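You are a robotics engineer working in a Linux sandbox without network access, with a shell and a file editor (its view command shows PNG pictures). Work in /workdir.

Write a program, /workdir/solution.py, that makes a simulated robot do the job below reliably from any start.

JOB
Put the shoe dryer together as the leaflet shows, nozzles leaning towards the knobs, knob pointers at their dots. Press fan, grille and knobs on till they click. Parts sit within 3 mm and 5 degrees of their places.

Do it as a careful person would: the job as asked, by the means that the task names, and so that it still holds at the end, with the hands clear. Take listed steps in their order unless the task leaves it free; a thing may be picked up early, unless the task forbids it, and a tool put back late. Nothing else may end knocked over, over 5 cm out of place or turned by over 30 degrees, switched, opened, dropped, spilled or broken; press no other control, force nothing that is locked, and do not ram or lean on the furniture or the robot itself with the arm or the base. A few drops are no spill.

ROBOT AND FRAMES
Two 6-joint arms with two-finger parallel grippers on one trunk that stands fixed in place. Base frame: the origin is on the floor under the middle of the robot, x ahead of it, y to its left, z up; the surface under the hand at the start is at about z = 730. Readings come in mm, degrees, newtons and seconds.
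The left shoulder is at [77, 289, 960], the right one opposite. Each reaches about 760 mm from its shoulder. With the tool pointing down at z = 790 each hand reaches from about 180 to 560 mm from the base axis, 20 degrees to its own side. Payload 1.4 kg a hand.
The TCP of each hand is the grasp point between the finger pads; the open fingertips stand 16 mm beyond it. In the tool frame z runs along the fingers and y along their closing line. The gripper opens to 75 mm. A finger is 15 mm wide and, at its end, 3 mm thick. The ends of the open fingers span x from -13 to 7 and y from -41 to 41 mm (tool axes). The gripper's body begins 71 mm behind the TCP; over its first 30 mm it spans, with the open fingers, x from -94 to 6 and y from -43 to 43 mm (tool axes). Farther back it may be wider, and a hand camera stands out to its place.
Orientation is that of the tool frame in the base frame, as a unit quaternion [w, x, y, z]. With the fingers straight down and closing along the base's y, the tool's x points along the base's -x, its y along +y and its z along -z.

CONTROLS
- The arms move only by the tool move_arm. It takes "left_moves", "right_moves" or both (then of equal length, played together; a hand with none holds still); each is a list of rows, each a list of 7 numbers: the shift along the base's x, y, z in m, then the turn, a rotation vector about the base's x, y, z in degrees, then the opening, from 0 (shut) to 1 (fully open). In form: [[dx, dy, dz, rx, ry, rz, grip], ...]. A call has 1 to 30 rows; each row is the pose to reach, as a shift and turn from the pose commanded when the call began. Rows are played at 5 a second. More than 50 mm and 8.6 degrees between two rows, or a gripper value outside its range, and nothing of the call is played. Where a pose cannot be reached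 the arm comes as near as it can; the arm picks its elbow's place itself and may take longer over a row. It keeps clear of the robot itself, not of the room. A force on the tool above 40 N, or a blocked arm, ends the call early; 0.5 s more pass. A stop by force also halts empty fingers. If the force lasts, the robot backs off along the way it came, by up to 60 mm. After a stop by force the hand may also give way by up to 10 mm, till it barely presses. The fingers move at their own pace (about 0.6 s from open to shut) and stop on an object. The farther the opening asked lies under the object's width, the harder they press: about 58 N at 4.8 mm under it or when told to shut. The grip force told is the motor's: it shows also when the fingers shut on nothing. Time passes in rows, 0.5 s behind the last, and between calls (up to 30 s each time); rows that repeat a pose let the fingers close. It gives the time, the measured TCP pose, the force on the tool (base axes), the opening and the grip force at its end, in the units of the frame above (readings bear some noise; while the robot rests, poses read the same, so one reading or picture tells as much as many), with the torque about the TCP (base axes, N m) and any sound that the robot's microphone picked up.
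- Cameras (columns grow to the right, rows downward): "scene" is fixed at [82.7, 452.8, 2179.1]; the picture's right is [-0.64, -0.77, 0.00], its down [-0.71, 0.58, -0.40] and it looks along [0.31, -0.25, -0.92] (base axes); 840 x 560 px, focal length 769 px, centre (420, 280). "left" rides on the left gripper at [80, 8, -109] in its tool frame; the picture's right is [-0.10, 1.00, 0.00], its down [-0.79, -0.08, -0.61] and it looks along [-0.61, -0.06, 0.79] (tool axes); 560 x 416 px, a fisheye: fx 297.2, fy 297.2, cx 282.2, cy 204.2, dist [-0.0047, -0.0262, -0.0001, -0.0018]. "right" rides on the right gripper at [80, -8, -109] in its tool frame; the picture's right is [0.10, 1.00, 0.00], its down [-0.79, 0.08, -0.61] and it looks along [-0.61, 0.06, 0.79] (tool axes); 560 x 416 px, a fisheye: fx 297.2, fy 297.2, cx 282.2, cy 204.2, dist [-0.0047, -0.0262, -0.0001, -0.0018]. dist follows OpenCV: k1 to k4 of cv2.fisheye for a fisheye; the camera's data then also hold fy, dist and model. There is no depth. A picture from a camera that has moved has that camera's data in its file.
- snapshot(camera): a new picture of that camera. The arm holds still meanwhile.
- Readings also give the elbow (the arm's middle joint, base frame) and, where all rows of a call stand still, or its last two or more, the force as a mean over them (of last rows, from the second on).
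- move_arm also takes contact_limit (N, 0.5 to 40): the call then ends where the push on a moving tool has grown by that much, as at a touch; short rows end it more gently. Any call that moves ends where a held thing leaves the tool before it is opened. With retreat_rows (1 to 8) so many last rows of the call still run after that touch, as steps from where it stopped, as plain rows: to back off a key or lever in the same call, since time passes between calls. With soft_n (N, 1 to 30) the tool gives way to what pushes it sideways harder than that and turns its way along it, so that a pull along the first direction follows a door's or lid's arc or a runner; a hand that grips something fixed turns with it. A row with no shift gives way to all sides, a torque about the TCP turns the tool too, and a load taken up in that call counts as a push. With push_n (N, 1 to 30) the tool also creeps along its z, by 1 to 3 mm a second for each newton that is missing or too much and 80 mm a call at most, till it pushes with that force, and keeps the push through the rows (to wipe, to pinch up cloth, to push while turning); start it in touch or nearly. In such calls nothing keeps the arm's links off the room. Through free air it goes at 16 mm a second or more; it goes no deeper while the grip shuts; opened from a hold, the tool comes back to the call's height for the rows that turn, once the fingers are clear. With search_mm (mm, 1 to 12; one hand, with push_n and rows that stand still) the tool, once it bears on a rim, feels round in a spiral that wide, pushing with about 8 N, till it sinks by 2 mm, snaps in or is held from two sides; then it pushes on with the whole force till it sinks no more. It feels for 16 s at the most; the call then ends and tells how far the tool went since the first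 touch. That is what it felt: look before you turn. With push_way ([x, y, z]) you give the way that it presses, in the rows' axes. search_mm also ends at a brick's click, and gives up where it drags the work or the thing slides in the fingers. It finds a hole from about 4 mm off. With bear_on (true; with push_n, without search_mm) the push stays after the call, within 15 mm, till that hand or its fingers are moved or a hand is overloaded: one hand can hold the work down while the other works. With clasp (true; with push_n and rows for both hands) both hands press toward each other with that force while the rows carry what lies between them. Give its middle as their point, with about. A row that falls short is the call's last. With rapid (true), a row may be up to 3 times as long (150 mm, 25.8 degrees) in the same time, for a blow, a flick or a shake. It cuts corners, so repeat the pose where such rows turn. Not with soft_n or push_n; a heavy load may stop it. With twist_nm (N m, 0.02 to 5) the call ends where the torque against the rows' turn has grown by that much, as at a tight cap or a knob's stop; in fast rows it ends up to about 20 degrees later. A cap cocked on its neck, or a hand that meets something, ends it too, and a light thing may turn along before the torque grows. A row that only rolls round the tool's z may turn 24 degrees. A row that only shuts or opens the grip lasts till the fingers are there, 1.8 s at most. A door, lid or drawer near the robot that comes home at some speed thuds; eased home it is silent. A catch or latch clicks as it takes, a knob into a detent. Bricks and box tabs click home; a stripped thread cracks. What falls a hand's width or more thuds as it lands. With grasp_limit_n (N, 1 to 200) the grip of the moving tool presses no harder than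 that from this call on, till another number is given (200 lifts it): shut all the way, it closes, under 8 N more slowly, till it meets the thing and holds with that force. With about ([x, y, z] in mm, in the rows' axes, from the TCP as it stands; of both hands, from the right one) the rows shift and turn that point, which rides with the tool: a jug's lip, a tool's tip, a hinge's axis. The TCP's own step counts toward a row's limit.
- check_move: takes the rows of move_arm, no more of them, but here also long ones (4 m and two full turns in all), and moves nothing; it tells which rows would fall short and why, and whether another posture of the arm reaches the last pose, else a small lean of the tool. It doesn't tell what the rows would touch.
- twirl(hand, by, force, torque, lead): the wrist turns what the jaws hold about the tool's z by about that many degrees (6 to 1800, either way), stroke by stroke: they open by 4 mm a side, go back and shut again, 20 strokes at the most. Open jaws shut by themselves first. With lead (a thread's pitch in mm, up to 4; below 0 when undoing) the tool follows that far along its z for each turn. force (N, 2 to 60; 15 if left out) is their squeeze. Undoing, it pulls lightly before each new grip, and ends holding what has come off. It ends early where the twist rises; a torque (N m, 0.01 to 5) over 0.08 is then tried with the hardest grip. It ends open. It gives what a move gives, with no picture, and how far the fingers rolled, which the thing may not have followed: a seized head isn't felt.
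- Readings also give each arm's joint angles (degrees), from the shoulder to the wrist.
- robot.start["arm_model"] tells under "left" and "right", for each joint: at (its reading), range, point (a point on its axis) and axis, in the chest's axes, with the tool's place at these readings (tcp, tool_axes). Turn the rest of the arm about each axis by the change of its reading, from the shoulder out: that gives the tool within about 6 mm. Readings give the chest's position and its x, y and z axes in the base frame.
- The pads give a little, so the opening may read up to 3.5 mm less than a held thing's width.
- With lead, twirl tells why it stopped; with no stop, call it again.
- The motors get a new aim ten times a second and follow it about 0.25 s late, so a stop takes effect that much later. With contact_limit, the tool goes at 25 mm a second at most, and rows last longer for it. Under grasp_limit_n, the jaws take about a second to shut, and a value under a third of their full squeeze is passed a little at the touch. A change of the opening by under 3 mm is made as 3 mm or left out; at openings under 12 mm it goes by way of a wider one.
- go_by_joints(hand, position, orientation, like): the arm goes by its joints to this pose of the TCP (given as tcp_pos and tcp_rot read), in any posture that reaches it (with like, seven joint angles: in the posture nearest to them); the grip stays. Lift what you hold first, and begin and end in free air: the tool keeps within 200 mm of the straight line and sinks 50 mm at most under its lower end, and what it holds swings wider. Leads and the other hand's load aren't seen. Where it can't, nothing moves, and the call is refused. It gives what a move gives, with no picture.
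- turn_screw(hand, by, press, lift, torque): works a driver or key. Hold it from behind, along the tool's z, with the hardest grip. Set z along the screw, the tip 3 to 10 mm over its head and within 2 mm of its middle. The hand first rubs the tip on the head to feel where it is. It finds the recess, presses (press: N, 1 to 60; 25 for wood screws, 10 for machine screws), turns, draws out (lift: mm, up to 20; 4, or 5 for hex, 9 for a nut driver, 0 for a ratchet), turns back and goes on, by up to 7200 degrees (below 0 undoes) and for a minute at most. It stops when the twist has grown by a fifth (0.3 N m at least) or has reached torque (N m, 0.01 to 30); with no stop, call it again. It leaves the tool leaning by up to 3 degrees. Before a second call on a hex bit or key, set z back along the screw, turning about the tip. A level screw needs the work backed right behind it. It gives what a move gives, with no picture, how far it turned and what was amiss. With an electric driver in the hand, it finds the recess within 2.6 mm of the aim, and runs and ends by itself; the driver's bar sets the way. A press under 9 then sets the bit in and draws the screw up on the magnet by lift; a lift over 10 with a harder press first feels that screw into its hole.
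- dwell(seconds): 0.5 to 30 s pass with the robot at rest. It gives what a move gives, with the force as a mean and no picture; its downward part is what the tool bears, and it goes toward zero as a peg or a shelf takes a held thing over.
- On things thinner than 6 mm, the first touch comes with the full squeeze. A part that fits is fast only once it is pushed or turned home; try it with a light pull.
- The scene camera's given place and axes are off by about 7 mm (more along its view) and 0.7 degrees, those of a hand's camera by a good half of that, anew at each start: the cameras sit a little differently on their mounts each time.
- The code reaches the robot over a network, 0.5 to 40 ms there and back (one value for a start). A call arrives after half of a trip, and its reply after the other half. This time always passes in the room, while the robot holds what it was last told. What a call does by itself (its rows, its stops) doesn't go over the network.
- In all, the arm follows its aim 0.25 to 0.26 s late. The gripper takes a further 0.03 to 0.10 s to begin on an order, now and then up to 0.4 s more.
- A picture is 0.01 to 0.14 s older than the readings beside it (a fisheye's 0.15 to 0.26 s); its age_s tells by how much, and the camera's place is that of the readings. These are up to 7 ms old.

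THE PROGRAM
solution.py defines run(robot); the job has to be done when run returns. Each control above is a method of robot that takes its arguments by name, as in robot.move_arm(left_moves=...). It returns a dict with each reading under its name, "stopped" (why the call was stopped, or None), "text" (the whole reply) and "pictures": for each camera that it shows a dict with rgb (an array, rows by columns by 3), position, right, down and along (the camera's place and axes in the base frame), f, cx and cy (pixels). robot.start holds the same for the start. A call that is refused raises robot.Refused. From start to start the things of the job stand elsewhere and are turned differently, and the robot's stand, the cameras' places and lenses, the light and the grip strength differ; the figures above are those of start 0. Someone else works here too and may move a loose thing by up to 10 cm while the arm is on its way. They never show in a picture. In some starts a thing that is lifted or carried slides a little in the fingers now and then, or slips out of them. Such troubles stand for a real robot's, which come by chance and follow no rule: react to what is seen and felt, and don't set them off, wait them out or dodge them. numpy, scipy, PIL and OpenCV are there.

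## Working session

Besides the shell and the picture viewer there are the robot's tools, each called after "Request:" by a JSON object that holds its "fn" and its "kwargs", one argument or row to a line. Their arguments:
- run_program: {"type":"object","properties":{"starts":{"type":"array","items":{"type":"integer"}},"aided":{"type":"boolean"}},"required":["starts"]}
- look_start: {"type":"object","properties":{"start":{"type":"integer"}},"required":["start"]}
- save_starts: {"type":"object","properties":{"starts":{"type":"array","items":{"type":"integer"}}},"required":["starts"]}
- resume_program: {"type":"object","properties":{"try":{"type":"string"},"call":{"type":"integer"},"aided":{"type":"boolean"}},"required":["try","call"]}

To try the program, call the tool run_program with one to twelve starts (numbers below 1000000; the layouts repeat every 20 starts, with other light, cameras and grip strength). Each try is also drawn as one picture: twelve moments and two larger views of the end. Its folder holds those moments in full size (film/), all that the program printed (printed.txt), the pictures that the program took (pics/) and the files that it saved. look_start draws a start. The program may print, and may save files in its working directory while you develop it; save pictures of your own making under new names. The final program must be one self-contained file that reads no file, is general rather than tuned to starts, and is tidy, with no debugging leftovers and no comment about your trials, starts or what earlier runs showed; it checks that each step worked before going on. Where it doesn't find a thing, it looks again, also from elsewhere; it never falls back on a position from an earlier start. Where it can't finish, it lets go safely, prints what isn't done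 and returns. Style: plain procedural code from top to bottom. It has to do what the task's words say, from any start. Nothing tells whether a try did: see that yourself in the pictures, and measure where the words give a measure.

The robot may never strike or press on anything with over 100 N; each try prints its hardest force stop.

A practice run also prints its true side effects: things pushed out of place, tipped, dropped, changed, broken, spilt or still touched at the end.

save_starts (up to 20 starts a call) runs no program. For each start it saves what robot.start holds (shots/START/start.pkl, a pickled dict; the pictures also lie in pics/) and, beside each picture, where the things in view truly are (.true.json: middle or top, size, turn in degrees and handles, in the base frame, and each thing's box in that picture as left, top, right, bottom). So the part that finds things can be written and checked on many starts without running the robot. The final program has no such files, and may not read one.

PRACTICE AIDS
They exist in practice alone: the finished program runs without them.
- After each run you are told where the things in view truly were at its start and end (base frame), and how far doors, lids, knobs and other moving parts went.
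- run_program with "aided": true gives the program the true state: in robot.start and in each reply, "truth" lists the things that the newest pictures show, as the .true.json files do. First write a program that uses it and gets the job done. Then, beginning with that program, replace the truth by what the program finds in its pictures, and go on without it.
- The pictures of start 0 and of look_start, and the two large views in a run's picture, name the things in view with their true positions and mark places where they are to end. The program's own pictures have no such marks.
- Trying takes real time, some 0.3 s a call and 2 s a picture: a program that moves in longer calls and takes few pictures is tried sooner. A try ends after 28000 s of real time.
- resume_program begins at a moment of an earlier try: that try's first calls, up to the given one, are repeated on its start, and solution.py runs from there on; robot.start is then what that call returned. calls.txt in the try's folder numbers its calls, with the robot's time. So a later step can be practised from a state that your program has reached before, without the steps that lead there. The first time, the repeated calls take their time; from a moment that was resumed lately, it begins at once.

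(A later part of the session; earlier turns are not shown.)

```bash
cd /workdir; cat src/m08_planning.py
```

```text
# ---------------------------------------------------------------- ways to hold the parts

BACK_OFF, LIFT = 36, 32
TIP, TIP_HALF = 16, 5.8
PAD = shift(z=8)
HAND_CAMERA = (80, 0, -109)
ALL_ROUND = range(-180, 180, 5)


def grasps_at(seat, yaws, pitches, depths):
    """Tool poses about a seat on the part: the fingertips go so deep past it; pitch lowers the camera's side."""
    return [seat @ rot(Z, yaw) @ rot(Y, -pitch) @ DOWN @ shift(z=depth - TIP)
            for yaw in yaws for pitch in pitches for depth in depths]


def post_grasps(floor, top):
    """Grasps all round a post, with the fingertips just above the floor that it stands on."""
    poses = []
    for pitch in range(-45, 56, 5):
        tips = floor + 1 + TIP_HALF * abs(np.sin(np.radians(pitch)))
        depth = (top - tips) / 2 / np.cos(np.radians(pitch))
        poses += grasps_at(shift(z=(top + tips) / 2), range(0, 360, 15), [pitch], [depth])
    return poses


def stem_grasps(seats, depths=(-3, 9), yaws=range(0, 360, 90), pitches=ALL_ROUND):
    return [pose for seat in seats for pose in grasps_at(seat, yaws, pitches, depths)]


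def finger_contact(points, grasp):
    """The openings to meet the points and to pass them, how wide the pads bear, and how far back they are clear."""
    x, y, z = carry(inv(grasp), points).T
    front, back, inner = (np.interp(-z, -FINGER_Z, sizes) for sizes in (FINGER_FRONT, FINGER_BACK, FINGER_INNER))
    outside = np.max([z - TIP, x - front, back - x], 0)
    halves, centres, spans = [], [], []
    for side in (1, -1):
        reach = np.where(outside < 0, side * y - inner, -99)
        patch = np.column_stack([x, z])[reach > reach.max() - 0.6]
        halves.append(reach.max())
        centres.append(patch.mean(0))
        spans.append(np.sqrt(patch.var(0).sum()))
    sound = min(halves) > 4 and np.ptp(halves) < 2 and norm(centres[0] - centres[1]) < 6 and centres[0][1] > -8
    between = outside < 0.5
    return sum(halves), 2 * np.abs(y[between]).max(initial=0) + 13, min(spans) * sound, TIP + 16 - z[between].min(initial=0)


def hidden_share(points, grasp, width):
    """How much of a held part lies in line with the gripper, seen from the hand's camera."""
    front, back, inner, outer = (np.interp([-11, -2, 8, 20, 35, 55], -FINGER_Z, sizes)
                                 for sizes in (FINGER_FRONT, FINGER_BACK, FINGER_INNER, FINGER_OUTER))
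    levels = (16, 6, -3, -13, -27, -44, -68)
    fingers = [solid((front[k] + back[k]) / 2, side * (width + inner[k] + outer[k]) / 2, (front[k] - back[k]) / 2,
                     (outer[k] - inner[k]) / 2, levels[k + 1], levels[k]) for k in range(6) for side in (1, -1)]
    eye, plate = np.array(HAND_CAMERA), solid(-43, 0, 51, 50, -84, -53)
    return hidden(eye, eye + 2 * (carry(inv(grasp), points) - eye), fingers + [plate], 2).mean()


def grasp_table(kind, poses, symmetry):
    """Arrays of the sound grasps; those alike but for a turn that leaves the part the same are of one family."""
    shape, poses = SHAPES[kind], np.array(poses)
    turns = rot(Z, np.arange(0, 360, symmetry))[:, None] @ poses
    plain = turns[np.argmax(turns[..., :2, Y] @ [0.97, 0.11] + 0.01 * turns[..., :2, X] @ [0.9, 0.1], 0), np.arange(len(poses))]
    _, first, family = np.unique(np.round(plain.reshape(-1, 16), 2) + 0.0, axis=0, return_index=True, return_inverse=True)
    width, gape, span, back = np.array([finger_contact(shape['skin'], pose) for pose in poses[first]])[family].T
    keep = (span > 1.5) & (gape < 62) & (sphere_clearance(poses, HAND_SPHERES, shape['solids']) > 4)
    sight = unit(carry(poses, [HAND_CAMERA])[:, 0] - shape['middle'])
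    end_on = kind.endswith('duct') * np.maximum(1 - norm(sight[:, :2], axis=1) / 0.42, 0)
    table = {'poses': poses, 'width': width, 'gape': np.ceil(gape / 3) * 3, 'family': family,
             'back': np.maximum(back, BACK_OFF), 'slant': angle_between(poses[:, :3, Z], -UP) / 90,
             'cost': np.log(6.5 / np.clip(span, 1, 6.5)) + back / 150 + 1.5 * end_on}
    table = {name: column[keep] for name, column in table.items()}
    shares = [hidden_share(shape['inside'], *hold) for hold in zip(table['poses'], table['width'])] if kind == 'nozzle' else 0
    return dict(table, hiding=5 * np.maximum(np.subtract(shares, 0.3), 0))


def all_grasps():
    seats = {kind: [shift(z=z) for z in (8, *np.linspace(31, length - 10, count))]
             for kind, length, count in (('long duct', 103, 5), ('short duct', 78, 4))}
    stem, head = [shift(z=8), shift(z=29)], [shift(x, 0, z) @ rot(Y, -lean) for x, z, lean, *_ in NOZZLE_SECTIONS[2:5]]
    nozzle = (stem_grasps(head) + stem_grasps(stem, yaws=(0, 180))
              + stem_grasps(stem, yaws=(90, 270), pitches=range(55, 306, 5)))
    knob = grasps_at(shift(z=10), range(0, 360, 15), range(-140, 141, 10), (3.5, 6.5))
    poses = {'fan wheel': (post_grasps(14, 25), 15), 'dust filter': (post_grasps(3.2, 13.7), 15),
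             'grille': (post_grasps(12.5, 27), 15), 'heat knob': (knob, 360), 'timer knob': (knob, 360),
             'cartridge': (stem_grasps([shift(z=z) for z in (14, 27, 37)], (0, 3.5, 8)), 180),
             'long duct': (stem_grasps(seats['long duct']), 180), 'short duct': (stem_grasps(seats['short duct']), 180),
             'nozzle': (nozzle, 360)}
    return {kind: grasp_table(kind, *entry) for kind, entry in poses.items()}


GRASPS = all_grasps()
SKEWS = [(np.hypot(1.5 * tilt, twist), PAD @ rot(X, tilt) @ rot(Z, twist) @ inv(PAD))
         for tilt in (0, -10, 10, -20, 20) for twist in (0, -14, 14, -28, 28)]


def is_risky(kind, skew):
    """Whether a part may spring out of fingers that close on it so far askew."""
    return skew > (32 if kind.endswith('duct') else 21)


def gape_for(table, skew):
    return np.minimum(table['gape'] + 3 * (skew // 7), FULL_OPENING)


def lift_from(pose):
    """How far a part is to be raised from this pose to come free."""
    return max(LIFT, 16 - pose[Z, 3]) if distance_to(BASE, pose[:3, 3]) < 0 else LIFT


def grasp_costs(arm, kind, pose, solids, skew=SKEWS[0], among=True):
    """For each grasp of a part at this pose: how tight it is for the arm, from 0 up; infinite if it can't be made."""
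    table, own = GRASPS[kind], moved(pose, SHAPES[kind]['solids'])
    tools, gapes = pose @ table['poses'] @ skew[1], gape_for(table, skew[0])
    stations = np.stack([tools, tools @ shift(z=-table['back']), shift(z=lift_from(pose)) @ tools,
                         tools @ shift(z=-table['back'] / 3)])
    use = np.flatnonzero((tools[:, Z, Z] < 0.3) & among)
    room = joint_room(arm, stations[:3, use]).min(0)
    use, ease = use[room > 2], (np.minimum(room[room > 2], 20) / 20) ** 0.5
    for station in stations[:3]:
        hand = arm_clearance(arm, joints_for(arm, station[use]), HAND_SPHERES, solids, 20)
        use, ease = use[hand > 2], np.minimum(ease, (np.abs(hand) / 20) ** 0.6)[hand > 2]
    solids = around(solids, pose[:3, 3])
    for gape in np.unique(gapes[use]):
        fingers, alike = gripper_spheres(gape)[:-len(HAND_SPHERES)], gapes[use] == gape
        for station in stations:
            tips = sphere_clearance(station[use[alike]], fingers, solids + (own if skew[0] else []), 6)
            ease[alike] = np.minimum(ease[alike], (np.maximum(tips - 0.3, 0) / 5.7) ** 0.35)
            alike &= ease > 0
    costs = np.full(len(tools), np.inf)
    costs[use[ease > 0]] = skew[0] / 25 + 2 * is_risky(kind, skew[0]) - np.log(ease[ease > 0])
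    return costs


def rough_costs(arm, kind, pose, among):
    """A quick lower bound of grasp_costs, from the arm's reach alone."""
    costs = np.full(len(among), np.inf)
    room = joint_room(arm, pose @ GRASPS[kind]['poses'][among])
    costs[among] = np.where(room > 2, -0.5 * np.log(np.clip(room, 2, 20) / 20), np.inf)
    return costs


# ---------------------------------------------------------------- the places

def place(pose, depth=0, clicks=False, cost=0.0, rest=None, neck=0):
    """Where a part is put, how far it goes in there, and how long a narrow way leads to that.

    rest is where it lies once it is let go.
    """
    return {'pose': pose, 'depth': depth, 'clicks': clicks, 'cost': cost, 'neck': neck, 'rest': pose if rest is None else rest}


def leaflet_steps():
    """The leaflet's steps in their order: a kind of part and its places."""
    rear, front = SOCKETS[:2], SOCKETS[2:]
    return [('fan wheel', [place(shift(WELL_X, 0, -38.5), 13.5, True, neck=15)]),
            ('dust filter', [place(shift(WELL_X, 0, -10), 10)]),
            ('grille', [place(shift(WELL_X, 0, -5.8), 5.8, True)]),
            ('cartridge', [place(shift(*at, -28), 28) for at in SLOTS]),
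            ('heat knob', [place(shift(*SHAFTS['heat knob'], 0.5), 9.5, True)]),
            ('timer knob', [place(shift(*SHAFTS['timer knob'], 0.5), 9.5, True)]),
            ('long duct', [place(shift(*at, -SPIGOT), SPIGOT) for at in SOCKETS]),
            ('short duct', [place(shift(*at, 103 - 2 * SPIGOT), SPIGOT) for at in rear]),
            ('nozzle', [place(shift(*at, 181 - 3 * SPIGOT), SPIGOT) for at in rear]
             + [place(shift(*at, 103 - 2 * SPIGOT), SPIGOT) for at in front])]


def resting_ways(kind):
    """How a part may be set down: its turn as it is let go, its turn at rest, the cost, and how far it might get away."""
    upright, flat, on_edge = np.eye(4), rot(X, 90), rot(Y, 90)
    if kind.endswith('duct'):
        return [(upright, upright, 0.3, 110), (flat, flat, 0.1, 0), (on_edge, on_edge, 0, 0)]
    if kind.endswith('knob'):
        turns = [rot(Z, yaw) for yaw in range(0, 360, 90)]
        return ([(upright, upright, 0, 0)] + [(rot(Y, 35) @ turn, turn, 0.4, 0) for turn in turns]
                + [(on_edge @ turn, on_edge @ turn, 0.8, 110) for turn in turns])
    if kind == 'nozzle':
        return [(rot(Y, -69), rot(Y, -69), 0.2, 0)] + [(rot(X, side * tilt), rot(X, side * 90), cost, stray) for side in (1, -1)
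                                                       for tilt, cost, stray in ((90, 0.7, 0), (58, 1.3, 90), (35, 1.9, 100))]
    return [(upright, upright, 0.2, 0)] + [(flat, flat, 0, 0)] * (kind == 'cartridge')


def set_down(kind, turn):
    """The pose of a part so turned, with its middle over the origin and its lowest point on the board."""
    points = carry(turn, SHAPES[kind]['skin'])
    return shift(*-(points.min(0) + points.max(0))[:2] / 2, BOARD - points[:, Z].min()) @ turn


def spare_places(kind, solids, random):
    """Places on the board and in its holders where a part can be put down to take a new grip."""
    x, y = np.mgrid[-165:100:15, -360:361:15].reshape(2, -1)
    spots = np.column_stack([x, y, 0 * x + BOARD + 10])
    room = np.min([distance_to(body, spots) for body in solids if not any(body is ground for ground in GROUND)], 0)
    room, chosen, places = np.minimum(room, 75) + random.random(len(room)), [], []
    while len(chosen) < 10 and room.max() > 28:
        chosen.append(spots[room.argmax()])
        room[norm(spots - chosen[-1], axis=1) < 70] = 0
    yaws = [0] if kind in ('fan wheel', 'dust filter', 'grille') else range(0, 360, 30)
    for put, rest, cost, stray in resting_ways(kind):
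        put, rest, points = set_down(kind, put), set_down(kind, rest), SHAPES[kind]['skin']
        foot = points[carry(put, points)[:, Z] < BOARD + 0.5].mean(0)
        put = shift(*(carry(rest, foot) - carry(put, foot))[:2]) @ put
        places += [place(at @ put, cost=cost, rest=at @ rest) for x, y, _ in chosen
                   for at in shift(max(x, TABLE_FRONT + stray), y) @ rot(Z, np.array(yaws) + random.uniform(0, 30))]
    if kind.endswith('duct') or kind == 'nozzle':
        places += [place(shift(*at, HOLDER_TOP - SPIGOT) @ rot(Z, yaw), SPIGOT, cost=0.2) for at in HOLDERS for yaw in (0, 180)]
    return places


# ---------------------------------------------------------------- planning the moves

def has_room(kind, spot, solids):
    """Whether a part can be lowered into a spare place without meeting anything."""
    poses = shift(z=np.array([spot['depth'] + 6.0, 40, 60])) @ spot['pose']
    poses = np.concatenate([poses, [shift(z=spot['depth'] + 6) @ spot['rest']]])
    return sphere_clearance(poses, SHAPES[kind]['spheres'], solids).min() > 4


def likeness(pose, poses):
    """From 0 to 1: how much each of the tool poses is like the one."""
    away = gap(pose, poses)
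    return np.exp(-(norm(away[:, :3], axis=1) / 25) ** 2 - (norm(away[:, 3:], axis=1) / 20) ** 2)


def taking_costs(world, part, skews, solids):
    """For each arm and grasp: the cost of taking the part where it is, and the skew that gives it."""
    table = GRASPS[part['kind']]
    costs = np.full((len(world['arms']), len(skews), len(table['poses'])), np.inf)
    for k, arm in enumerate(world['arms']):
        if arm['held'] is part:
            away = gap(inv(arm['in hand']) @ PAD, table['poses'] @ PAD)
            away = norm(away[:, :3], axis=1) / 4 + norm(away[:, 3:], axis=1) / 4
            costs[k, 0] = np.where(away < away.min() + 1.5, away - away.min(), np.inf)
        elif not any(other['held'] is part for other in world['arms']):
            costs[k] = [grasp_costs(arm, part['kind'], part['pose'], solids[k], skew) for skew in skews]
        for tool in part.get('missed by ' + arm['name'], []):
            costs[k] += 2.5 * likeness(tool, part['pose'] @ table['poses'])
    return costs.min(1), costs.argmin(1)


def finishing_costs(world, kind, goal, solids):
    """For each arm and grasp: the cost of fitting the part with it; more if it failed before or hides a pointer."""
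    table = GRASPS[kind]
    costs = np.array([grasp_costs(arm, kind, goal['pose'], solids[k]) for k, arm in enumerate(world['arms'])])
    for k, arm in enumerate(world['arms']):
        if kind.endswith('knob'):
            eyes = (table['poses'] @ arm['mount'])[:, :3, 3] - [0, 0, KNOB_OUTLINE[1][1]]
            costs[k] += 8 * np.maximum(0.6 - unit(eyes)[:, Z], 0)
        for grasp in goal.get('missed by ' + arm['name'], []):
            costs[k] += 0.4 + 1.5 * np.exp(-(norm(gap(grasp, table['poses'])[:, 3:], axis=1) / 35) ** 2)
    return costs + table['slant'] ** 2 + table['hiding'] + goal['clicks'] * np.maximum(4.5 * table['slant'] - 1.3, 0) ** 2


def family_least(table, costs):
    """For each grasp, the least of the costs (last axis) within its family."""
    least = np.full((table['family'].max() + 1,) + costs.shape[:-1], np.inf)
    np.minimum.at(least, table['family'], np.moveaxis(costs, -1, 0))
    return np.moveaxis(least[table['family']], 0, -1)


def cheapest_chain(table, taking, putting, finishing, aside):
    """The cheapest chain of moves from station 0 to the goal, as its cost and (arm, grasp, station, grasp) of each.

    taking and putting hold costs by station, arm and grasp; the goal counts as station 0 of putting.
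    """
    onward, layers = np.where(np.arange(len(taking)) == 0, 0, np.inf), []
    putting = np.concatenate([finishing[None], putting[1:]])
    for moves_before in (3, 2, 1, 0):
        onward[0] = np.inf if aside and not moves_before else 0
        ends = putting + onward[:, None, None]
        totals = taking + 1 + table['cost'] + family_least(table, ends.min(0))
        layers.append((ends, totals))
        onward = totals.min((1, 2))
    station, chain = 0, []
    for ends, totals in layers[::-1]:
        arm, grasp = np.unravel_index(totals[station].argmin(), totals.shape[1:])
        kin = np.where(table['family'] == table['family'][grasp], ends[:, arm], np.inf)
        station, partner = np.unravel_index(kin.argmin(), kin.shape)
        chain.append((arm, grasp, station, partner))
        if station == 0:
            break
    return onward[0], chain


def plan_moves(world, part, goal, thorough, aside=False, later=(), without=()):
    """The cost of getting a part to its goal, and the first move; thorough also tries skewed grasps and new grips.

    aside: the first move is to a spare place. later: solids that will be in the way after the first move.
    """
    kind, arms, table = part['kind'], world['arms'], dict(GRASPS[part['kind']])
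    for grasp in part.get('bad grasps', []):
        table['cost'] = table['cost'] + 1.5 * likeness(grasp, table['poses'])
    solids = [obstacles(world, arm, [part, *without]) for arm in arms]
    spots = [goal] + (spare_places(kind, solids[0] + list(later), world['random']) if thorough else [])
    skews = SKEWS if thorough else SKEWS[:1]
    taking, putting = np.full((2, len(spots), len(arms), len(table['poses'])), np.inf, np.float32)
    taking[0], skew_of = taking_costs(world, part, skews, solids)
    if np.isinf(taking[0]).all():
        return np.inf, None
    finishing, clear = finishing_costs(world, kind, goal, solids), {}
    for n, spot in list(enumerate(spots))[1:]:
        spot['cost'] += 0.4 * part.get('detours', 0)
        for costs, pose in ((putting, spot['pose']), (taking, spot['rest'])):
            key = np.round(pose[Z], 1).tobytes()
            if key not in clear:
                clear[key] = sphere_clearance(shift(*-pose[:2, 3]) @ pose @ table['poses'], gripper_spheres(45), GROUND) > 0
            same = costs is taking and spot['rest'] is spot['pose']
            costs[n] = putting[n] if same else [rough_costs(arm, kind, pose, clear[key]) for arm in arms]
        putting[n] += spot['cost']
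    checked = {0}
    while True:
        cost, chain = cheapest_chain(table, taking, putting, finishing, aside)
        unchecked = {station for _, _, station, _ in chain} - checked
        if not np.isfinite(cost) or len(checked) > 120:
            return np.inf, None
        if not unchecked:
            break
        for n in unchecked:
            checked.add(n)
            for k, arm in enumerate(arms):
                for costs, pose, more in ((putting, spots[n]['pose'], []), (taking, spots[n]['rest'], list(later))):
                    among = np.isfinite(costs[n, k]) & has_room(kind, spots[n], solids[k] + list(later))
                    costs[n, k] = grasp_costs(arm, kind, pose, solids[k] + more, among=among)
            putting[n] += spots[n]['cost']
    k, grasp, station, partner = chain[0]
    turn = table['poses'][partner] @ inv(table['poses'][grasp])
    skew, skewing = skews[skew_of[k, grasp]]
    return cost, {'part': part, 'arm': arms[k], 'goal': goal, 'last': station == 0, 'cost': cost, 'skewing': skewing, 'skew': skew,
                  'chain': [(k, g, spots[n]) for k, g, n, _ in chain], 'checked': len(checked), 'slant': table['slant'][grasp] * 90,  # DBG
                  'grasp': table['poses'][grasp], 'last grasp': table['poses'][partner], 'width': table['width'][grasp],
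                  'gape': gape_for(table, skew)[grasp], 'back': table['back'][grasp], 'room': table['gape'][grasp],
                  'to': dict(spots[station], pose=spots[station]['pose'] @ turn, rest=spots[station]['rest'] @ turn)}


def cost_to_take(world, part, pose, skews, more_solids=(), without=()):
    solids = [obstacles(world, arm, [part, *without]) + list(more_solids) for arm in world['arms']]
    return np.min(taking_costs(world, dict(part, pose=pose), skews, solids)[0] + GRASPS[part['kind']]['cost'])


def pressing_tools(part, random, count=3000):
    """Random tool poses with the tips of the shut fingers on top of the part."""
    points = carry(part['pose'], SHAPES[part['kind']]['skin'])
    top = points[points[:, Z] > points[:, Z].max() - 3]
    _, sizes, axes = np.linalg.svd(top - top.mean(0), full_matrices=False)
    tips = top.mean(0) + np.outer(random.uniform(-1, 1, count), axes[0] * sizes[0] / np.sqrt(len(top)))
    turns = (rot(Z, random.uniform(0, 360, count)) @ rot(Y, 180 - random.uniform(0, 62, count))
             @ rot(Z, random.uniform(0, 360, count)))
    tips[:, Z] = top[:, Z].max() + np.abs(turns[:, Z, :2]) @ [TIP_HALF, FINGER_OUTER[0]]
    return shift(*tips.T) @ turns @ shift(z=-TIP)


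def free_slides(world, part):
    """The shifts by which a part can slide over the ground, at most brushing what stands there."""
    solids, steps = obstacles(world, world['arms'][0], [part]), []
    on_board = distance_to(GROUND[1], middle_of(part) * [1, 1, 0] + UP * BOARD) <= 0
    limits = np.add(BOARD_HALF, -10 if on_board else (130, 60))
    lengths = np.arange(0, 321, 5)
    for way in rot(Z, np.arange(0, 360, 10))[:, :3, X]:
        path = shift(*np.outer(lengths, way).T + 3 * UP[:, None]) @ part['pose']
        room = sphere_clearance(path, SHAPES[part['kind']]['spheres'], solids)
        free = np.minimum.accumulate(room) > min(room[0], 0) - 3
        steps += [length * way for length in (20, 40, 70, 105, 150, 220, 320) if free[length // 5]
                  and np.all(np.abs((middle_of(part) + length * way)[:2] - BOARD_MIDDLE) < limits)]
    return steps


def sliding_tool(world, part, step):
    """The arm and the tool's pose that slide a part most easily by this shift; None if no arm can."""
    ways = []
    for arm in world['arms']:
        tools, solids = pressing_tools(part, world['random']), obstacles(world, arm, [part])
        ease = 1 - 0.5 * norm(tools[:, :2, Z], axis=1)
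        for offset in (*np.outer(np.linspace(0, 1, 7), step), LIFT * UP, step + LIFT * UP):
            room = joint_room(arm, shift(*offset) @ tools)
            tools, ease = tools[room > 3], np.minimum(ease, room / 20)[room > 3]
            room = arm_clearance(arm, joints_for(arm, shift(*offset) @ tools), gripper_spheres(0), solids)
            tools, ease = tools[room > 3], np.minimum(ease, room / 12)[room > 3]
        ways += [(ease.max(), arm, tools[ease.argmax()])] if len(tools) else []
    return max(ways, key=lambda way: way[0])[1:] if ways else None


def plan_slide(world, part, goal, to_beat=np.inf):
    """How to slide a part, with a fingertip on its top, towards where it can be fitted at less than this cost; or None."""
    steps = free_slides(world, part)
    for skews in (SKEWS[:1], [skew for skew in SKEWS if skew[0] < 22])[:1 + np.isinf(to_beat)]:
        costs = [cost_to_take(world, part, shift(*step) @ part['pose'], skews) + norm(step) / 150 for step in steps]
        for k in np.argsort(costs)[:min(np.isfinite(costs).sum(), 8)]:
            if plan_moves(world, dict(part, pose=shift(*steps[k]) @ part['pose']), goal, True, without=[part])[0] < to_beat:
                for step in np.outer([1, 0.6, 0.35, 0.2], steps[k]):
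                    way = sliding_tool(world, part, step) if norm(step) > 19 else None
                    if way is not None:
                        return {'part': part, 'arm': way[0], 'tool': way[1], 'step': step}
    return None


def safer(world, move):
    """The move or, if its grasp is a risky one, a slide that spares it."""
    if move is None or not is_risky(move['part']['kind'], move['skew']) or move['part'].get('slides', 0) > 1:
        return move
    return plan_slide(world, move['part'], move['goal'], move['cost'] - 2) or move
```

```bash
cd /workdir; cat src/m09_finding.py; cat src/m03_kit.py
```

```text
# ---------------------------------------------------------------- keeping track of the parts

HOLDING = np.array([0.7, 0.5, 0.7, 0.5, 0.8, 0.5])
SLIPPING = np.array([4.0, 0.5, 5.0, 0.5, 7.0, 0.5])
TWISTING = np.array([0, 0, 0, 2.5, 0, 2.5])
ROCKING = np.array([1, 0.5, 1, 5, 2, 5])
ACROSS_SIGHT = 1.8


def note(*words):  # DBG
    pass  # DBG


def screens_of(world, part):
    return FIXTURES + loose_solids(world, [part])


def middle_of(part):
    return carry(part['pose'], SHAPES[part['kind']]['middle'])


def is_over_base(part, margin=0):
    return distance_to(BASE, middle_of(part) * [1, 1, 0]) <= margin


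def missing_parts(world):
    kinds = [part['kind'] for part in world['parts']]
    return {kind: COUNTS.get(kind, 1) - kinds.count(kind) for kind in SHAPES if kinds.count(kind) < COUNTS.get(kind, 1)}


def forget(world, part):
    world['parts'] = [other for other in world['parts'] if other is not part]


def views_of_area(world, region, count, earlier=()):
    x, y = np.meshgrid(*(np.linspace(low, high, int((high - low) / 40) + 2) for low, high in region.T[:2]))
    points = np.column_stack([x.ravel(), y.ravel(), np.full(x.size, -40)])
    points[distance_to(BASE, points) < 0, Z] = 10
    return look_from(world, choose_views(world, world['arms'], points, (260, 360), count, [view['pose'] for view in earlier]))


def views_of_part(world, part, count, earlier=()):
    points = carry(part['pose'], SHAPES[part['kind']]['inside'][:14])
    points[:, Z] = np.where(distance_to(BASE, points) < 1, 2, points[:, Z])
    arms = [arm for arm in world['arms'] if arm['held'] is None]
    return look_from(world, choose_views(world, arms, points, (200, 280), count, [view['pose'] for view in earlier], [part]))


def look_closer(world, part, views=()):
    """Look at a part from more sides and put its pose right. If it doesn't show there, it is forgotten."""
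    views = list(views)
    for count in (3 - min(len(views), 1), 2):
        views += views_of_part(world, part, count, views)
        kinds = [kind for kind in missing_parts(world) if kind.endswith('duct') and part['kind'].endswith('duct')]
        guesses = [(kind, part['pose']) for kind in dict.fromkeys([part['kind']] + kinds)]
        finding = best_reading(views, guesses, screens_of(world, part), world['random']) if views else part
        note('closer', views[-1] if views else None, finding['kind'], finding['pose'], gap(part['pose'], finding['pose']), finding['quality'], len(views))  # DBG
        if finding['quality'] > BEYOND_DOUBT:
            break
    if finding['quality'] > SURE_ENOUGH:
        part.update(finding)
        return True
    forget(world, part)
    return False


def add_parts(world, views, region):
    """Add the missing parts that the views show in a region, and make sure of the doubtful ones."""
    findings = find_parts(views, missing_parts(world), region, loose_solids(world), world['random'])
    for finding in findings:
        note('found', None, finding['kind'], None, middle_of(finding), finding['pose'][Z, Z], finding['quality'])  # DBG
        if finding['quality'] > BEYOND_DOUBT and finding['kind'] in missing_parts(world):
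            world['parts'].append(finding)
    doubtful = [finding for finding in findings if finding['quality'] <= BEYOND_DOUBT]
    for k, finding in enumerate(doubtful):
        if finding['kind'] in missing_parts(world):
            world['parts'].append(finding)
            world['unseen'] += [body for other in doubtful[k + 1:] for body in moved(other['pose'], SHAPES[other['kind']]['solids'])]
            look_closer(world, finding, showing(views, middle_of(finding))[:4])
            world['unseen'] = []


def look_on_base(world):
    """Search the base's top, where a grey part is hardly darker than a shadow."""
    region = BASE[0][:3, 3] * [1, 1, 0] + np.array([[-150, -205, -8], [150, 205, 75]])
    views = views_of_area(world, region + [[80, 80, 0], [-80, -80, 0]], 7)
    for view in views:
        label_hues(view, view['arm']['tint'], world['leaflet'], True)
    add_parts(world, views, region)


def look_for_missing(world, near=None):
    """Search for the missing parts: round a point, if one is given, on the base, and then on the whole table."""
    regions = [(WHOLE_TABLE, 14)] * 2
    if near is not None:
        regions.insert(0, (np.clip(near + np.array([[-170, -170, -999], [170, 170, 999]]), *WHOLE_TABLE), 7))
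    views = []
    for k, (region, count) in enumerate(regions):
        if missing_parts(world) and k == 1:
            look_on_base(world)
        if missing_parts(world):
            views += views_of_area(world, region + [[50, 50, 0], [-50, -50, 0]], count, views)
            add_parts(world, views, region)


def find_again(world, part, views=()):
    """Find a part that isn't quite where it was thought to be."""
    if not look_closer(world, part, views):
        look_for_missing(world, middle_of(part))


def survey(world):
    """Calibrate both arms against the base, and find the leaflet and the parts. False if the base doesn't show."""
    world['unseen'] = [solid(0, 0, 600, 900, TABLE, 50), solid(450, 330, 300, 330, TABLE, 330)]
    first, second = world['arms']
    for arm in world['arms']:
        follow(world, arm, [parking(arm)])
    if not find_kit(world, first):
        return False
    second['kit guess'] = inv(first['stand'])
    set_calibration(second, second['calibration'])
    if not find_kit(world, second):
        return False
    for arm in world['arms']:
        set_opening(world, arm, 0)
    views = views_of_area(world, np.array([[-190, -470], [290, 470]]), 22)
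    for arm in world['arms']:
        own = ([view for view in views if view['arm'] is arm]
               or look_from(world, choose_views(world, [arm], np.array([[-50, 200.0 * arm['side'], BOARD]]), (260, 360), 4)))
        if not own:
            return False
        colour = np.median(np.vstack([board_colours(view) for view in own]), 0)
        arm['tint'] = colour / colour[1]
    for _ in range(2):
        for view in views:
            label_hues(view, view['arm']['tint'], world['leaflet'])
        world['leaflet'] = world['leaflet'] or find_leaflet(views, world['random'])
    world['unseen'] = []
    add_parts(world, views, WHOLE_TABLE)
    look_for_missing(world)
    return True


def base_shift(world, arm):
    """The step by which a picture shows the base to be moved on its board; None if it doesn't tell."""
    view, screens, on_base = take_view(world, arm), robot_shelf(arm) + loose_solids(world), KIT_EDGES[:, Z] == 0
    fit_camera(view, (4, 2.5, 1.5), screens, KIT_EDGES[~on_base], MODEL_ERROR)
    fits = []
    for x, y, turn in np.vstack([np.zeros(3), world['random'].normal(0, [10, 10, 2], (100, 3))]):
        trial = dict(view, pose=shift(x, y) @ rot(Z, turn) @ view['pose'])
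        _, matched, share = fit_camera(trial, (7, 5, 3, 2, 1.5), screens, KIT_EDGES[on_base], spread((15, 15, 0.3), (0.05, 0.05, 3)))
        fits.append((matched * (share > 0.35), view['pose'] @ inv(trial['pose'])))
        if matched > 25 and share > 0.7:
            break
    matched, change = max(fits, key=lambda fit: fit[0])
    note('base', None, arm['name'], None, gap(np.eye(4), change), matched, len(fits))  # DBG
    return gap(np.eye(4), change) if matched > 20 else None


def check_base(world):
    """See whether the base was shifted and, if so, move all that goes with it."""
    points, steps = KIT_EDGES[KIT_EDGES[:, Z] == 0, :3][::5] + UP, []
    for arm, joints in in_short_order(choose_views(world, world['arms'], points, (230, 300), 4)):
        use_arm(world, arm)
        steps.append(base_shift(world, arm) if travel(world, arm, joints) else None)
    steps = [step for step in steps if step is not None]
    steps = [step for step in steps if norm(step - np.median(steps, 0)) < 1.5]
    x, y, *_, turn = np.mean(steps, 0) if len(steps) > 1 else np.zeros(6)
    change = shift(x, y) @ rot(Z, turn)
    if norm(carry(change, points) - points, axis=1).max() < 1.3:
        return
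    note('BASE MOVED', None, len(steps), None, x, y, turn)  # DBG
    on_base = KIT_EDGES[:, Z] == 0
    KIT_EDGES[on_base] = np.hstack([carry(change, KIT_EDGES[on_base, :3]), KIT_EDGES[on_base, 3:] @ change[:3, :3].T])
    for body in [BASE] + HOLES + WELL_WALLS:
        body[0][:] = change @ body[0]
    for goal in [goal for _, places in world['steps'] for goal in places]:
        goal['pose'] = goal['rest'] = change @ goal['pose']
    for part in world['parts']:
        if is_over_base(part):
            part['pose'] = change @ part['pose']


def check_part(world, arm, part):
    """Look at a part from where the hand is about to take it, and refine its pose. False if it is elsewhere."""
    view, before = look(world, arm), part['pose']
    prior = inv(inv(part['information'] + spread(10, 15)) + inv(spread(1, 1.5)))
    finding = match([view], part['kind'], before, screens_of(world, part), (4, 3, 2, 1.5), prior)
    note('check', view, part['kind'], finding['pose'], gap(before, finding['pose']), finding['fit'], finding['quality'])  # DBG
    just_found = part.pop('doubted', False)
    if finding['quality'] < 0.3:
        if not just_found:
            part['doubted'] = True
            find_again(world, part)
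        return just_found
    part.update(pose=finding['pose'], information=finding['information'] + prior)
    if part['kind'].endswith('knob'):
        read_marks([view], part)
    return norm(gap(before, part['pose'])[3:]) < 10


def match_load(world, arm, view, in_hand, may_slip):
    """The finding of the held part, about as it is thought to sit in the hand or, with may_slip, farther from that."""
    kind, tool = arm['held']['kind'], view['pose'] @ inv(arm['mount'])
    expected, pivot = tool @ in_hand, shift(*SHAPES[kind]['middle'])
    lever = np.eye(6)
    lever[:3, 3:] = np.radians(np.cross(np.eye(3), (in_hand @ pivot - PAD)[:3, 3])).T
    lever = np.kron(np.eye(2), tool[:3, :3]) @ lever
    scatter = lever @ np.diag(arm['play'] ** 2 + may_slip * SLIPPING ** 2) @ lever.T
    sight = unit((expected @ pivot - view['pose'])[:3, 3])
    scatter[:3, :3] += ACROSS_SIGHT ** 2 * (np.eye(3) - np.outer(sight, sight))
    count, reaches = (14, (9, 7, 5, 4, 3, 2, 1.5)) if may_slip else (4, (6, 4, 3, 2, 1.5))
    steps = np.vstack([np.zeros(6), world['random'].multivariate_normal(np.zeros(6), scatter, count)])
    tried = [match([view], kind, nudge(expected @ pivot, step) @ inv(pivot), screens_of(world, arm['held']), reaches,
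                   inv(scatter), expected) for step in steps]
    for finding in tried:
        step = gap(expected @ pivot, finding['pose'] @ pivot)
        finding['quality'] -= 0.012 * step @ inv(scatter) @ step
    return best_of(tried)


def check_load(world, arm):
    """Look at the part in the fingers and refine how it is held, allowing for a slip, or for one that only seemed so.

    False if the part isn't made out.
    """
    view, part = look(world, arm), arm['held']
    tool = view['pose'] @ inv(arm['mount'])
    best = best_of([match_load(world, arm, view, hold, False) for hold in [arm['in hand']] + arm['before slip']])
    swings = range(-120, 121, 20) if best['fit'] < 0.14 and not is_over_base(part, 30) else [0]
    slipped = [match_load(world, arm, view, PAD @ rot(Y, turn) @ inv(PAD) @ arm['in hand'], True) for turn in swings]
    slipped = best_of([dict(finding, quality=finding['quality'] - 0.08 * (turn != 0)) for finding, turn in zip(slipped, swings)])
    if slipped['quality'] > max(1.2 * best['quality'] + 0.1, 0.3):
        best, arm['before slip'] = slipped, arm['before slip'] or [arm['in hand']]
    view['load'] = tool, arm['in hand'], solids_near(screens_of(world, part), tool[:3, 3], 260), arm['play']  # DBG
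    note('load', view, part['kind'], best['pose'], gap(arm['in hand'], inv(tool) @ best['pose']), best['fit'], best['quality'], 'SLIPPED' * (best is slipped), view['anchored'])  # DBG
    if best['fit'] > 0.15:
        part['pose'] = best['pose']
        arm['in hand'] = inv(tool) @ (read_marks([view], part, 0.5) if part['kind'].endswith('knob') else part)['pose']
    return best['fit'] > 0.11


def is_off(part, pose, mm=2.5, degrees=4):
    """Whether the part is away from this pose, but for turns that leave it the same."""
    error = gap(pose @ shift(*SHAPES[part['kind']]['middle']), part['pose'] @ shift(*SHAPES[part['kind']]['middle']))
    period = SHAPES[part['kind']]['period']
    ahead = inv(pose) @ part['pose']
    twist = (np.degrees(np.arctan2(ahead[Y, X], ahead[X, X])) + period / 2) % period - period / 2
    return norm(error[:3]) > mm or max(angle_between(ahead[:3, Z], UP), abs(twist)) > degrees


def check_seat(world, part, goal, views):
    """Whether the views, or more from other sides, show the part at home in its place."""
    kind, screens = part['kind'], screens_of(world, part)
    for count, enough, lead in ((0, 0.5, 0.05), (2, 0.42, 0), (2, 0.35, -0.03)):
        views = views + (views_of_part(world, part, count, views) if count else [])
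        home = match(views, kind, goal['pose'], screens, prior=spread((1, 1, 2.5), 1.5))
        rivals = [match(views, kind, shift(*world['random'].normal(0, 4, 2), z) @ goal['pose'], screens, (8, 6, 4, 3, 2, 1.5),
                        spread(6, 4), shift(z=z) @ goal['pose']) for z in np.arange(4, goal['depth'] + 3, 3.0)]
        rivals = [rival for rival in rivals if is_off(rival, goal['pose'], 4, 8)]
        best = best_of([dict(home, quality=home['quality'] - lead)] + rivals)
        note('seat', views[-1], kind, home['pose'], gap(goal['pose'], home['pose']), home['fit'], home['quality'], 'rivals', [f['quality'] * 10 for f in rivals])  # DBG
        if home['quality'] > enough and not is_off(best, goal['pose']):
            part['pose'] = goal['pose']
            return True
    part['pose'] = best['pose']
    if not look_closer(world, part, views):
        look_for_missing(world, middle_of(part))
        return False
    if not all(is_off(part, goal['pose'] @ flip) for flip in look_alikes(kind)):
        part['pose'] = goal['pose']
    return part['pose'] is goal['pose']
# ---------------------------------------------------------------- the base and its board

TABLE, BOARD = -69.0, -58.0
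TABLE_FRONT = -230
BASE_HALF = (85, 140)
WELL_X, WELL_RADIUS = 21, 38.7
SOCKETS = [(x, y) for x in (49, -49) for y in (98, -98)]
SLOTS = [(17, 58), (17, -58)]
SHAFTS = {'heat knob': (-57, 32), 'timer knob': (-57, -32)}
HOLDERS = [(x, y) for x in (-6, 79) for y in (195, 270, 345)] + [(x, y) for x in (-6, 89) for y in (-215, -340)]
HOLDER_TOP, HOLDER_OUTER, HOLDER_INNER = -38, (21.3, 25.3), (11.65, 15.66)
CRADLES = [(-106, 280.5), (-106, 345.7)]
CRADLE_TOP, CRADLE_OUTER, CRADLE_INNER = -46, (26.2, 14.5), (18.8, 6.6)
BOARD_MIDDLE, BOARD_HALF = (-35, 0), (160, 390)


def rectangle_edge(middle, half, z, count, brighter_outside):
    """Rows of (point, tangent) along a rectangle; the picture gets brighter to the tangent's right."""
    rows = []
    for way in np.array([[1, 0], [0, 1], [-1, 0], [0, -1]]):
        along = np.array([-way[1], way[0]])
        for t in (np.arange(count) + 0.5) / count * 2 - 1:
            x, y = middle + way * half + along * t * (np.array(half) - 3.5)
            rows.append([x, y, z, *(along if brighter_outside else -along), 0])
    return rows


def circle_edge(middle, radius, count, brighter_outside):
    sense = 1 if brighter_outside else -1
    return [[middle[0] + radius * np.cos(t), middle[1] + radius * np.sin(t), 0, -sense * np.sin(t), sense * np.cos(t), 0]
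            for t in np.arange(count) * 2 * np.pi / count]


def kit_edges():
    rows = circle_edge((WELL_X, 0), WELL_RADIUS, 32, True) + rectangle_edge(BOARD_MIDDLE, BOARD_HALF, BOARD - 1, 24, False)
    for socket in SOCKETS:
        rows += rectangle_edge(socket, (11.15, 15.15), 0, 4, True)
    for slot in SLOTS:
        rows += rectangle_edge(slot, (18.2, 6.2), 0, 4, True)
    for x, y in SHAFTS.values():
        rows += circle_edge((x, y), 14.35, 16, False) + circle_edge((x, y), 16.5, 16, True)
        rows += circle_edge((x + 21, y), 2.3, 4, True)
    for places, top, outer, inner in ((HOLDERS, HOLDER_TOP, HOLDER_OUTER, HOLDER_INNER),
                                      (CRADLES, CRADLE_TOP, CRADLE_OUTER, CRADLE_INNER)):
        for place in places:
            rows += rectangle_edge(place, outer, top, 3, False) + rectangle_edge(place, inner, top, 3, True)
    return np.array(rows)


KIT_EDGES = kit_edges()
BASE = solid(0, 0, *BASE_HALF, BOARD, 0, 20)
GROUND = [solid(0, 0, 2000, 2000, TABLE - 300, TABLE), solid(*BOARD_MIDDLE, *BOARD_HALF, TABLE, BOARD)]
WALLS = [solid(0, 940, 2000, 300, TABLE, 1500), solid(900, 0, 300, 2000, TABLE, 1500)]
CLOTH = moved(shift(135, -535) @ rot(Z, -58), [solid(0, 0, 120, 55, TABLE, TABLE + 35, 45)])
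FIXTURES = ([BASE] + [solid(*at, *HOLDER_OUTER, BOARD, HOLDER_TOP) for at in HOLDERS]
            + [solid(*at, *CRADLE_OUTER, BOARD, CRADLE_TOP) for at in CRADLES])
HOLES = ([solid(*at, 11, 15, -30, 9) for at in SOCKETS] + [solid(*at, 18, 6, -30, 9) for at in SLOTS]
         + [solid(WELL_X, 0, WELL_RADIUS, WELL_RADIUS, -45, 9, WELL_RADIUS)])
WELL_WALLS = [body for turn in range(0, 360, 45)
              for body in moved(shift(WELL_X) @ rot(Z, turn), [solid(WELL_RADIUS + 20, 0, 20, 30, BOARD, 0)])]


def around(solids, point):
    """The solids as they matter for a part at this point: in the well, its walls stand for the base."""
    if norm((point - HOLES[-1][0][:3, 3])[:2]) > 20:
        return solids
    return [body for body in solids if body is not BASE] + WELL_WALLS


def find_base(view):
    """Camera pose from matching the pattern of the base's top in the picture, and the match's quality."""
    cell, size = 2.0, 170
    x, y = (np.indices((2 * size + 1, 2 * size + 1)) - size) * cell
    pixels = project(view, np.stack([x, y, 0 * x], -1))
    seen = sample(view['open'], pixels) > 0.99
    top = sample(view['rgb'].min(2), pixels)
    top = np.where(seen, top, np.percentile(top[seen], 75)).astype(np.float32)
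    x, y = (np.indices((105, 161)) - np.array([52, 80])[:, None, None]) * cell
    best = -1, view['pose']
    for yaw in range(-12, 13, 3):
        for scale in (0.88, 0.94, 1, 1.06, 1.12):
            points = carry(rot(Z, -yaw), np.stack([x, y, 0 * x - 1], -1)) / scale
            pattern = (distance_to(BASE, points) < 0) & np.all([distance_to(hole, points) > 0 for hole in HOLES], 0)
            _, score, _, (column, row) = cv2.minMaxLoc(
                cv2.matchTemplate(top, pattern.astype(np.float32), cv2.TM_CCOEFF_NORMED))
            if score > best[0]:
                pose = rot(Z, -yaw) @ shift(-(row + 52 - size) * cell, -(column + 80 - size) * cell) @ view['pose']
                pose[:3, 3] /= scale
                best = score, pose
    return best[1], best[0]


def fit_camera(view, reaches, screens, edges=KIT_EDGES, prior=spread(15, 4)):
    """Move the view's pose until the kit's edges fall on the picture's; gives information and edges matched."""
    start = view['pose']
    edges = edges[~hidden(start[:3, 3], edges[:, :3], screens, 2)]
    edges = edges[(edges[:, Z] == 0) | ~hidden(start[:3, 3], edges[:, :3], [BASE], 2)]
    for reach in reaches:
        pixels, normals, slopes = edge_geometry(view, edges[:, :3], edges[:, 3:])
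        offsets = np.arange(-reach - 1.25, reach + 1.3, 0.5)
        colours = sample(view['rgb'], pixels[:, None] + offsets[:, None] * normals[:, None])
        profile = np.where(edges[:, Z, None] == 0, colours.min(2), colours[..., 0])
        offsets = (offsets[3:] + offsets[:-3]) / 2
        found, strength = best_peak(profile[:, 3:] - profile[:, :-3], offsets, np.exp(-0.5 * (offsets / reach) ** 2))
        in_view = sample(view['open'], pixels) > 0.99
        use = in_view & (strength > 7)
        rows = -motion_rows(edges[use, :3], slopes[use], view['pose'][:3, 3])
        step, information = robust_step(rows, found[use], reach / 4, prior, gap(view['pose'], start))
        view['pose'] = nudge(view['pose'], step)
    matched = int(np.sum(np.abs(found[use] - rows @ step) < 0.5))
    return information, matched, matched / max(in_view.sum(), 1)
```

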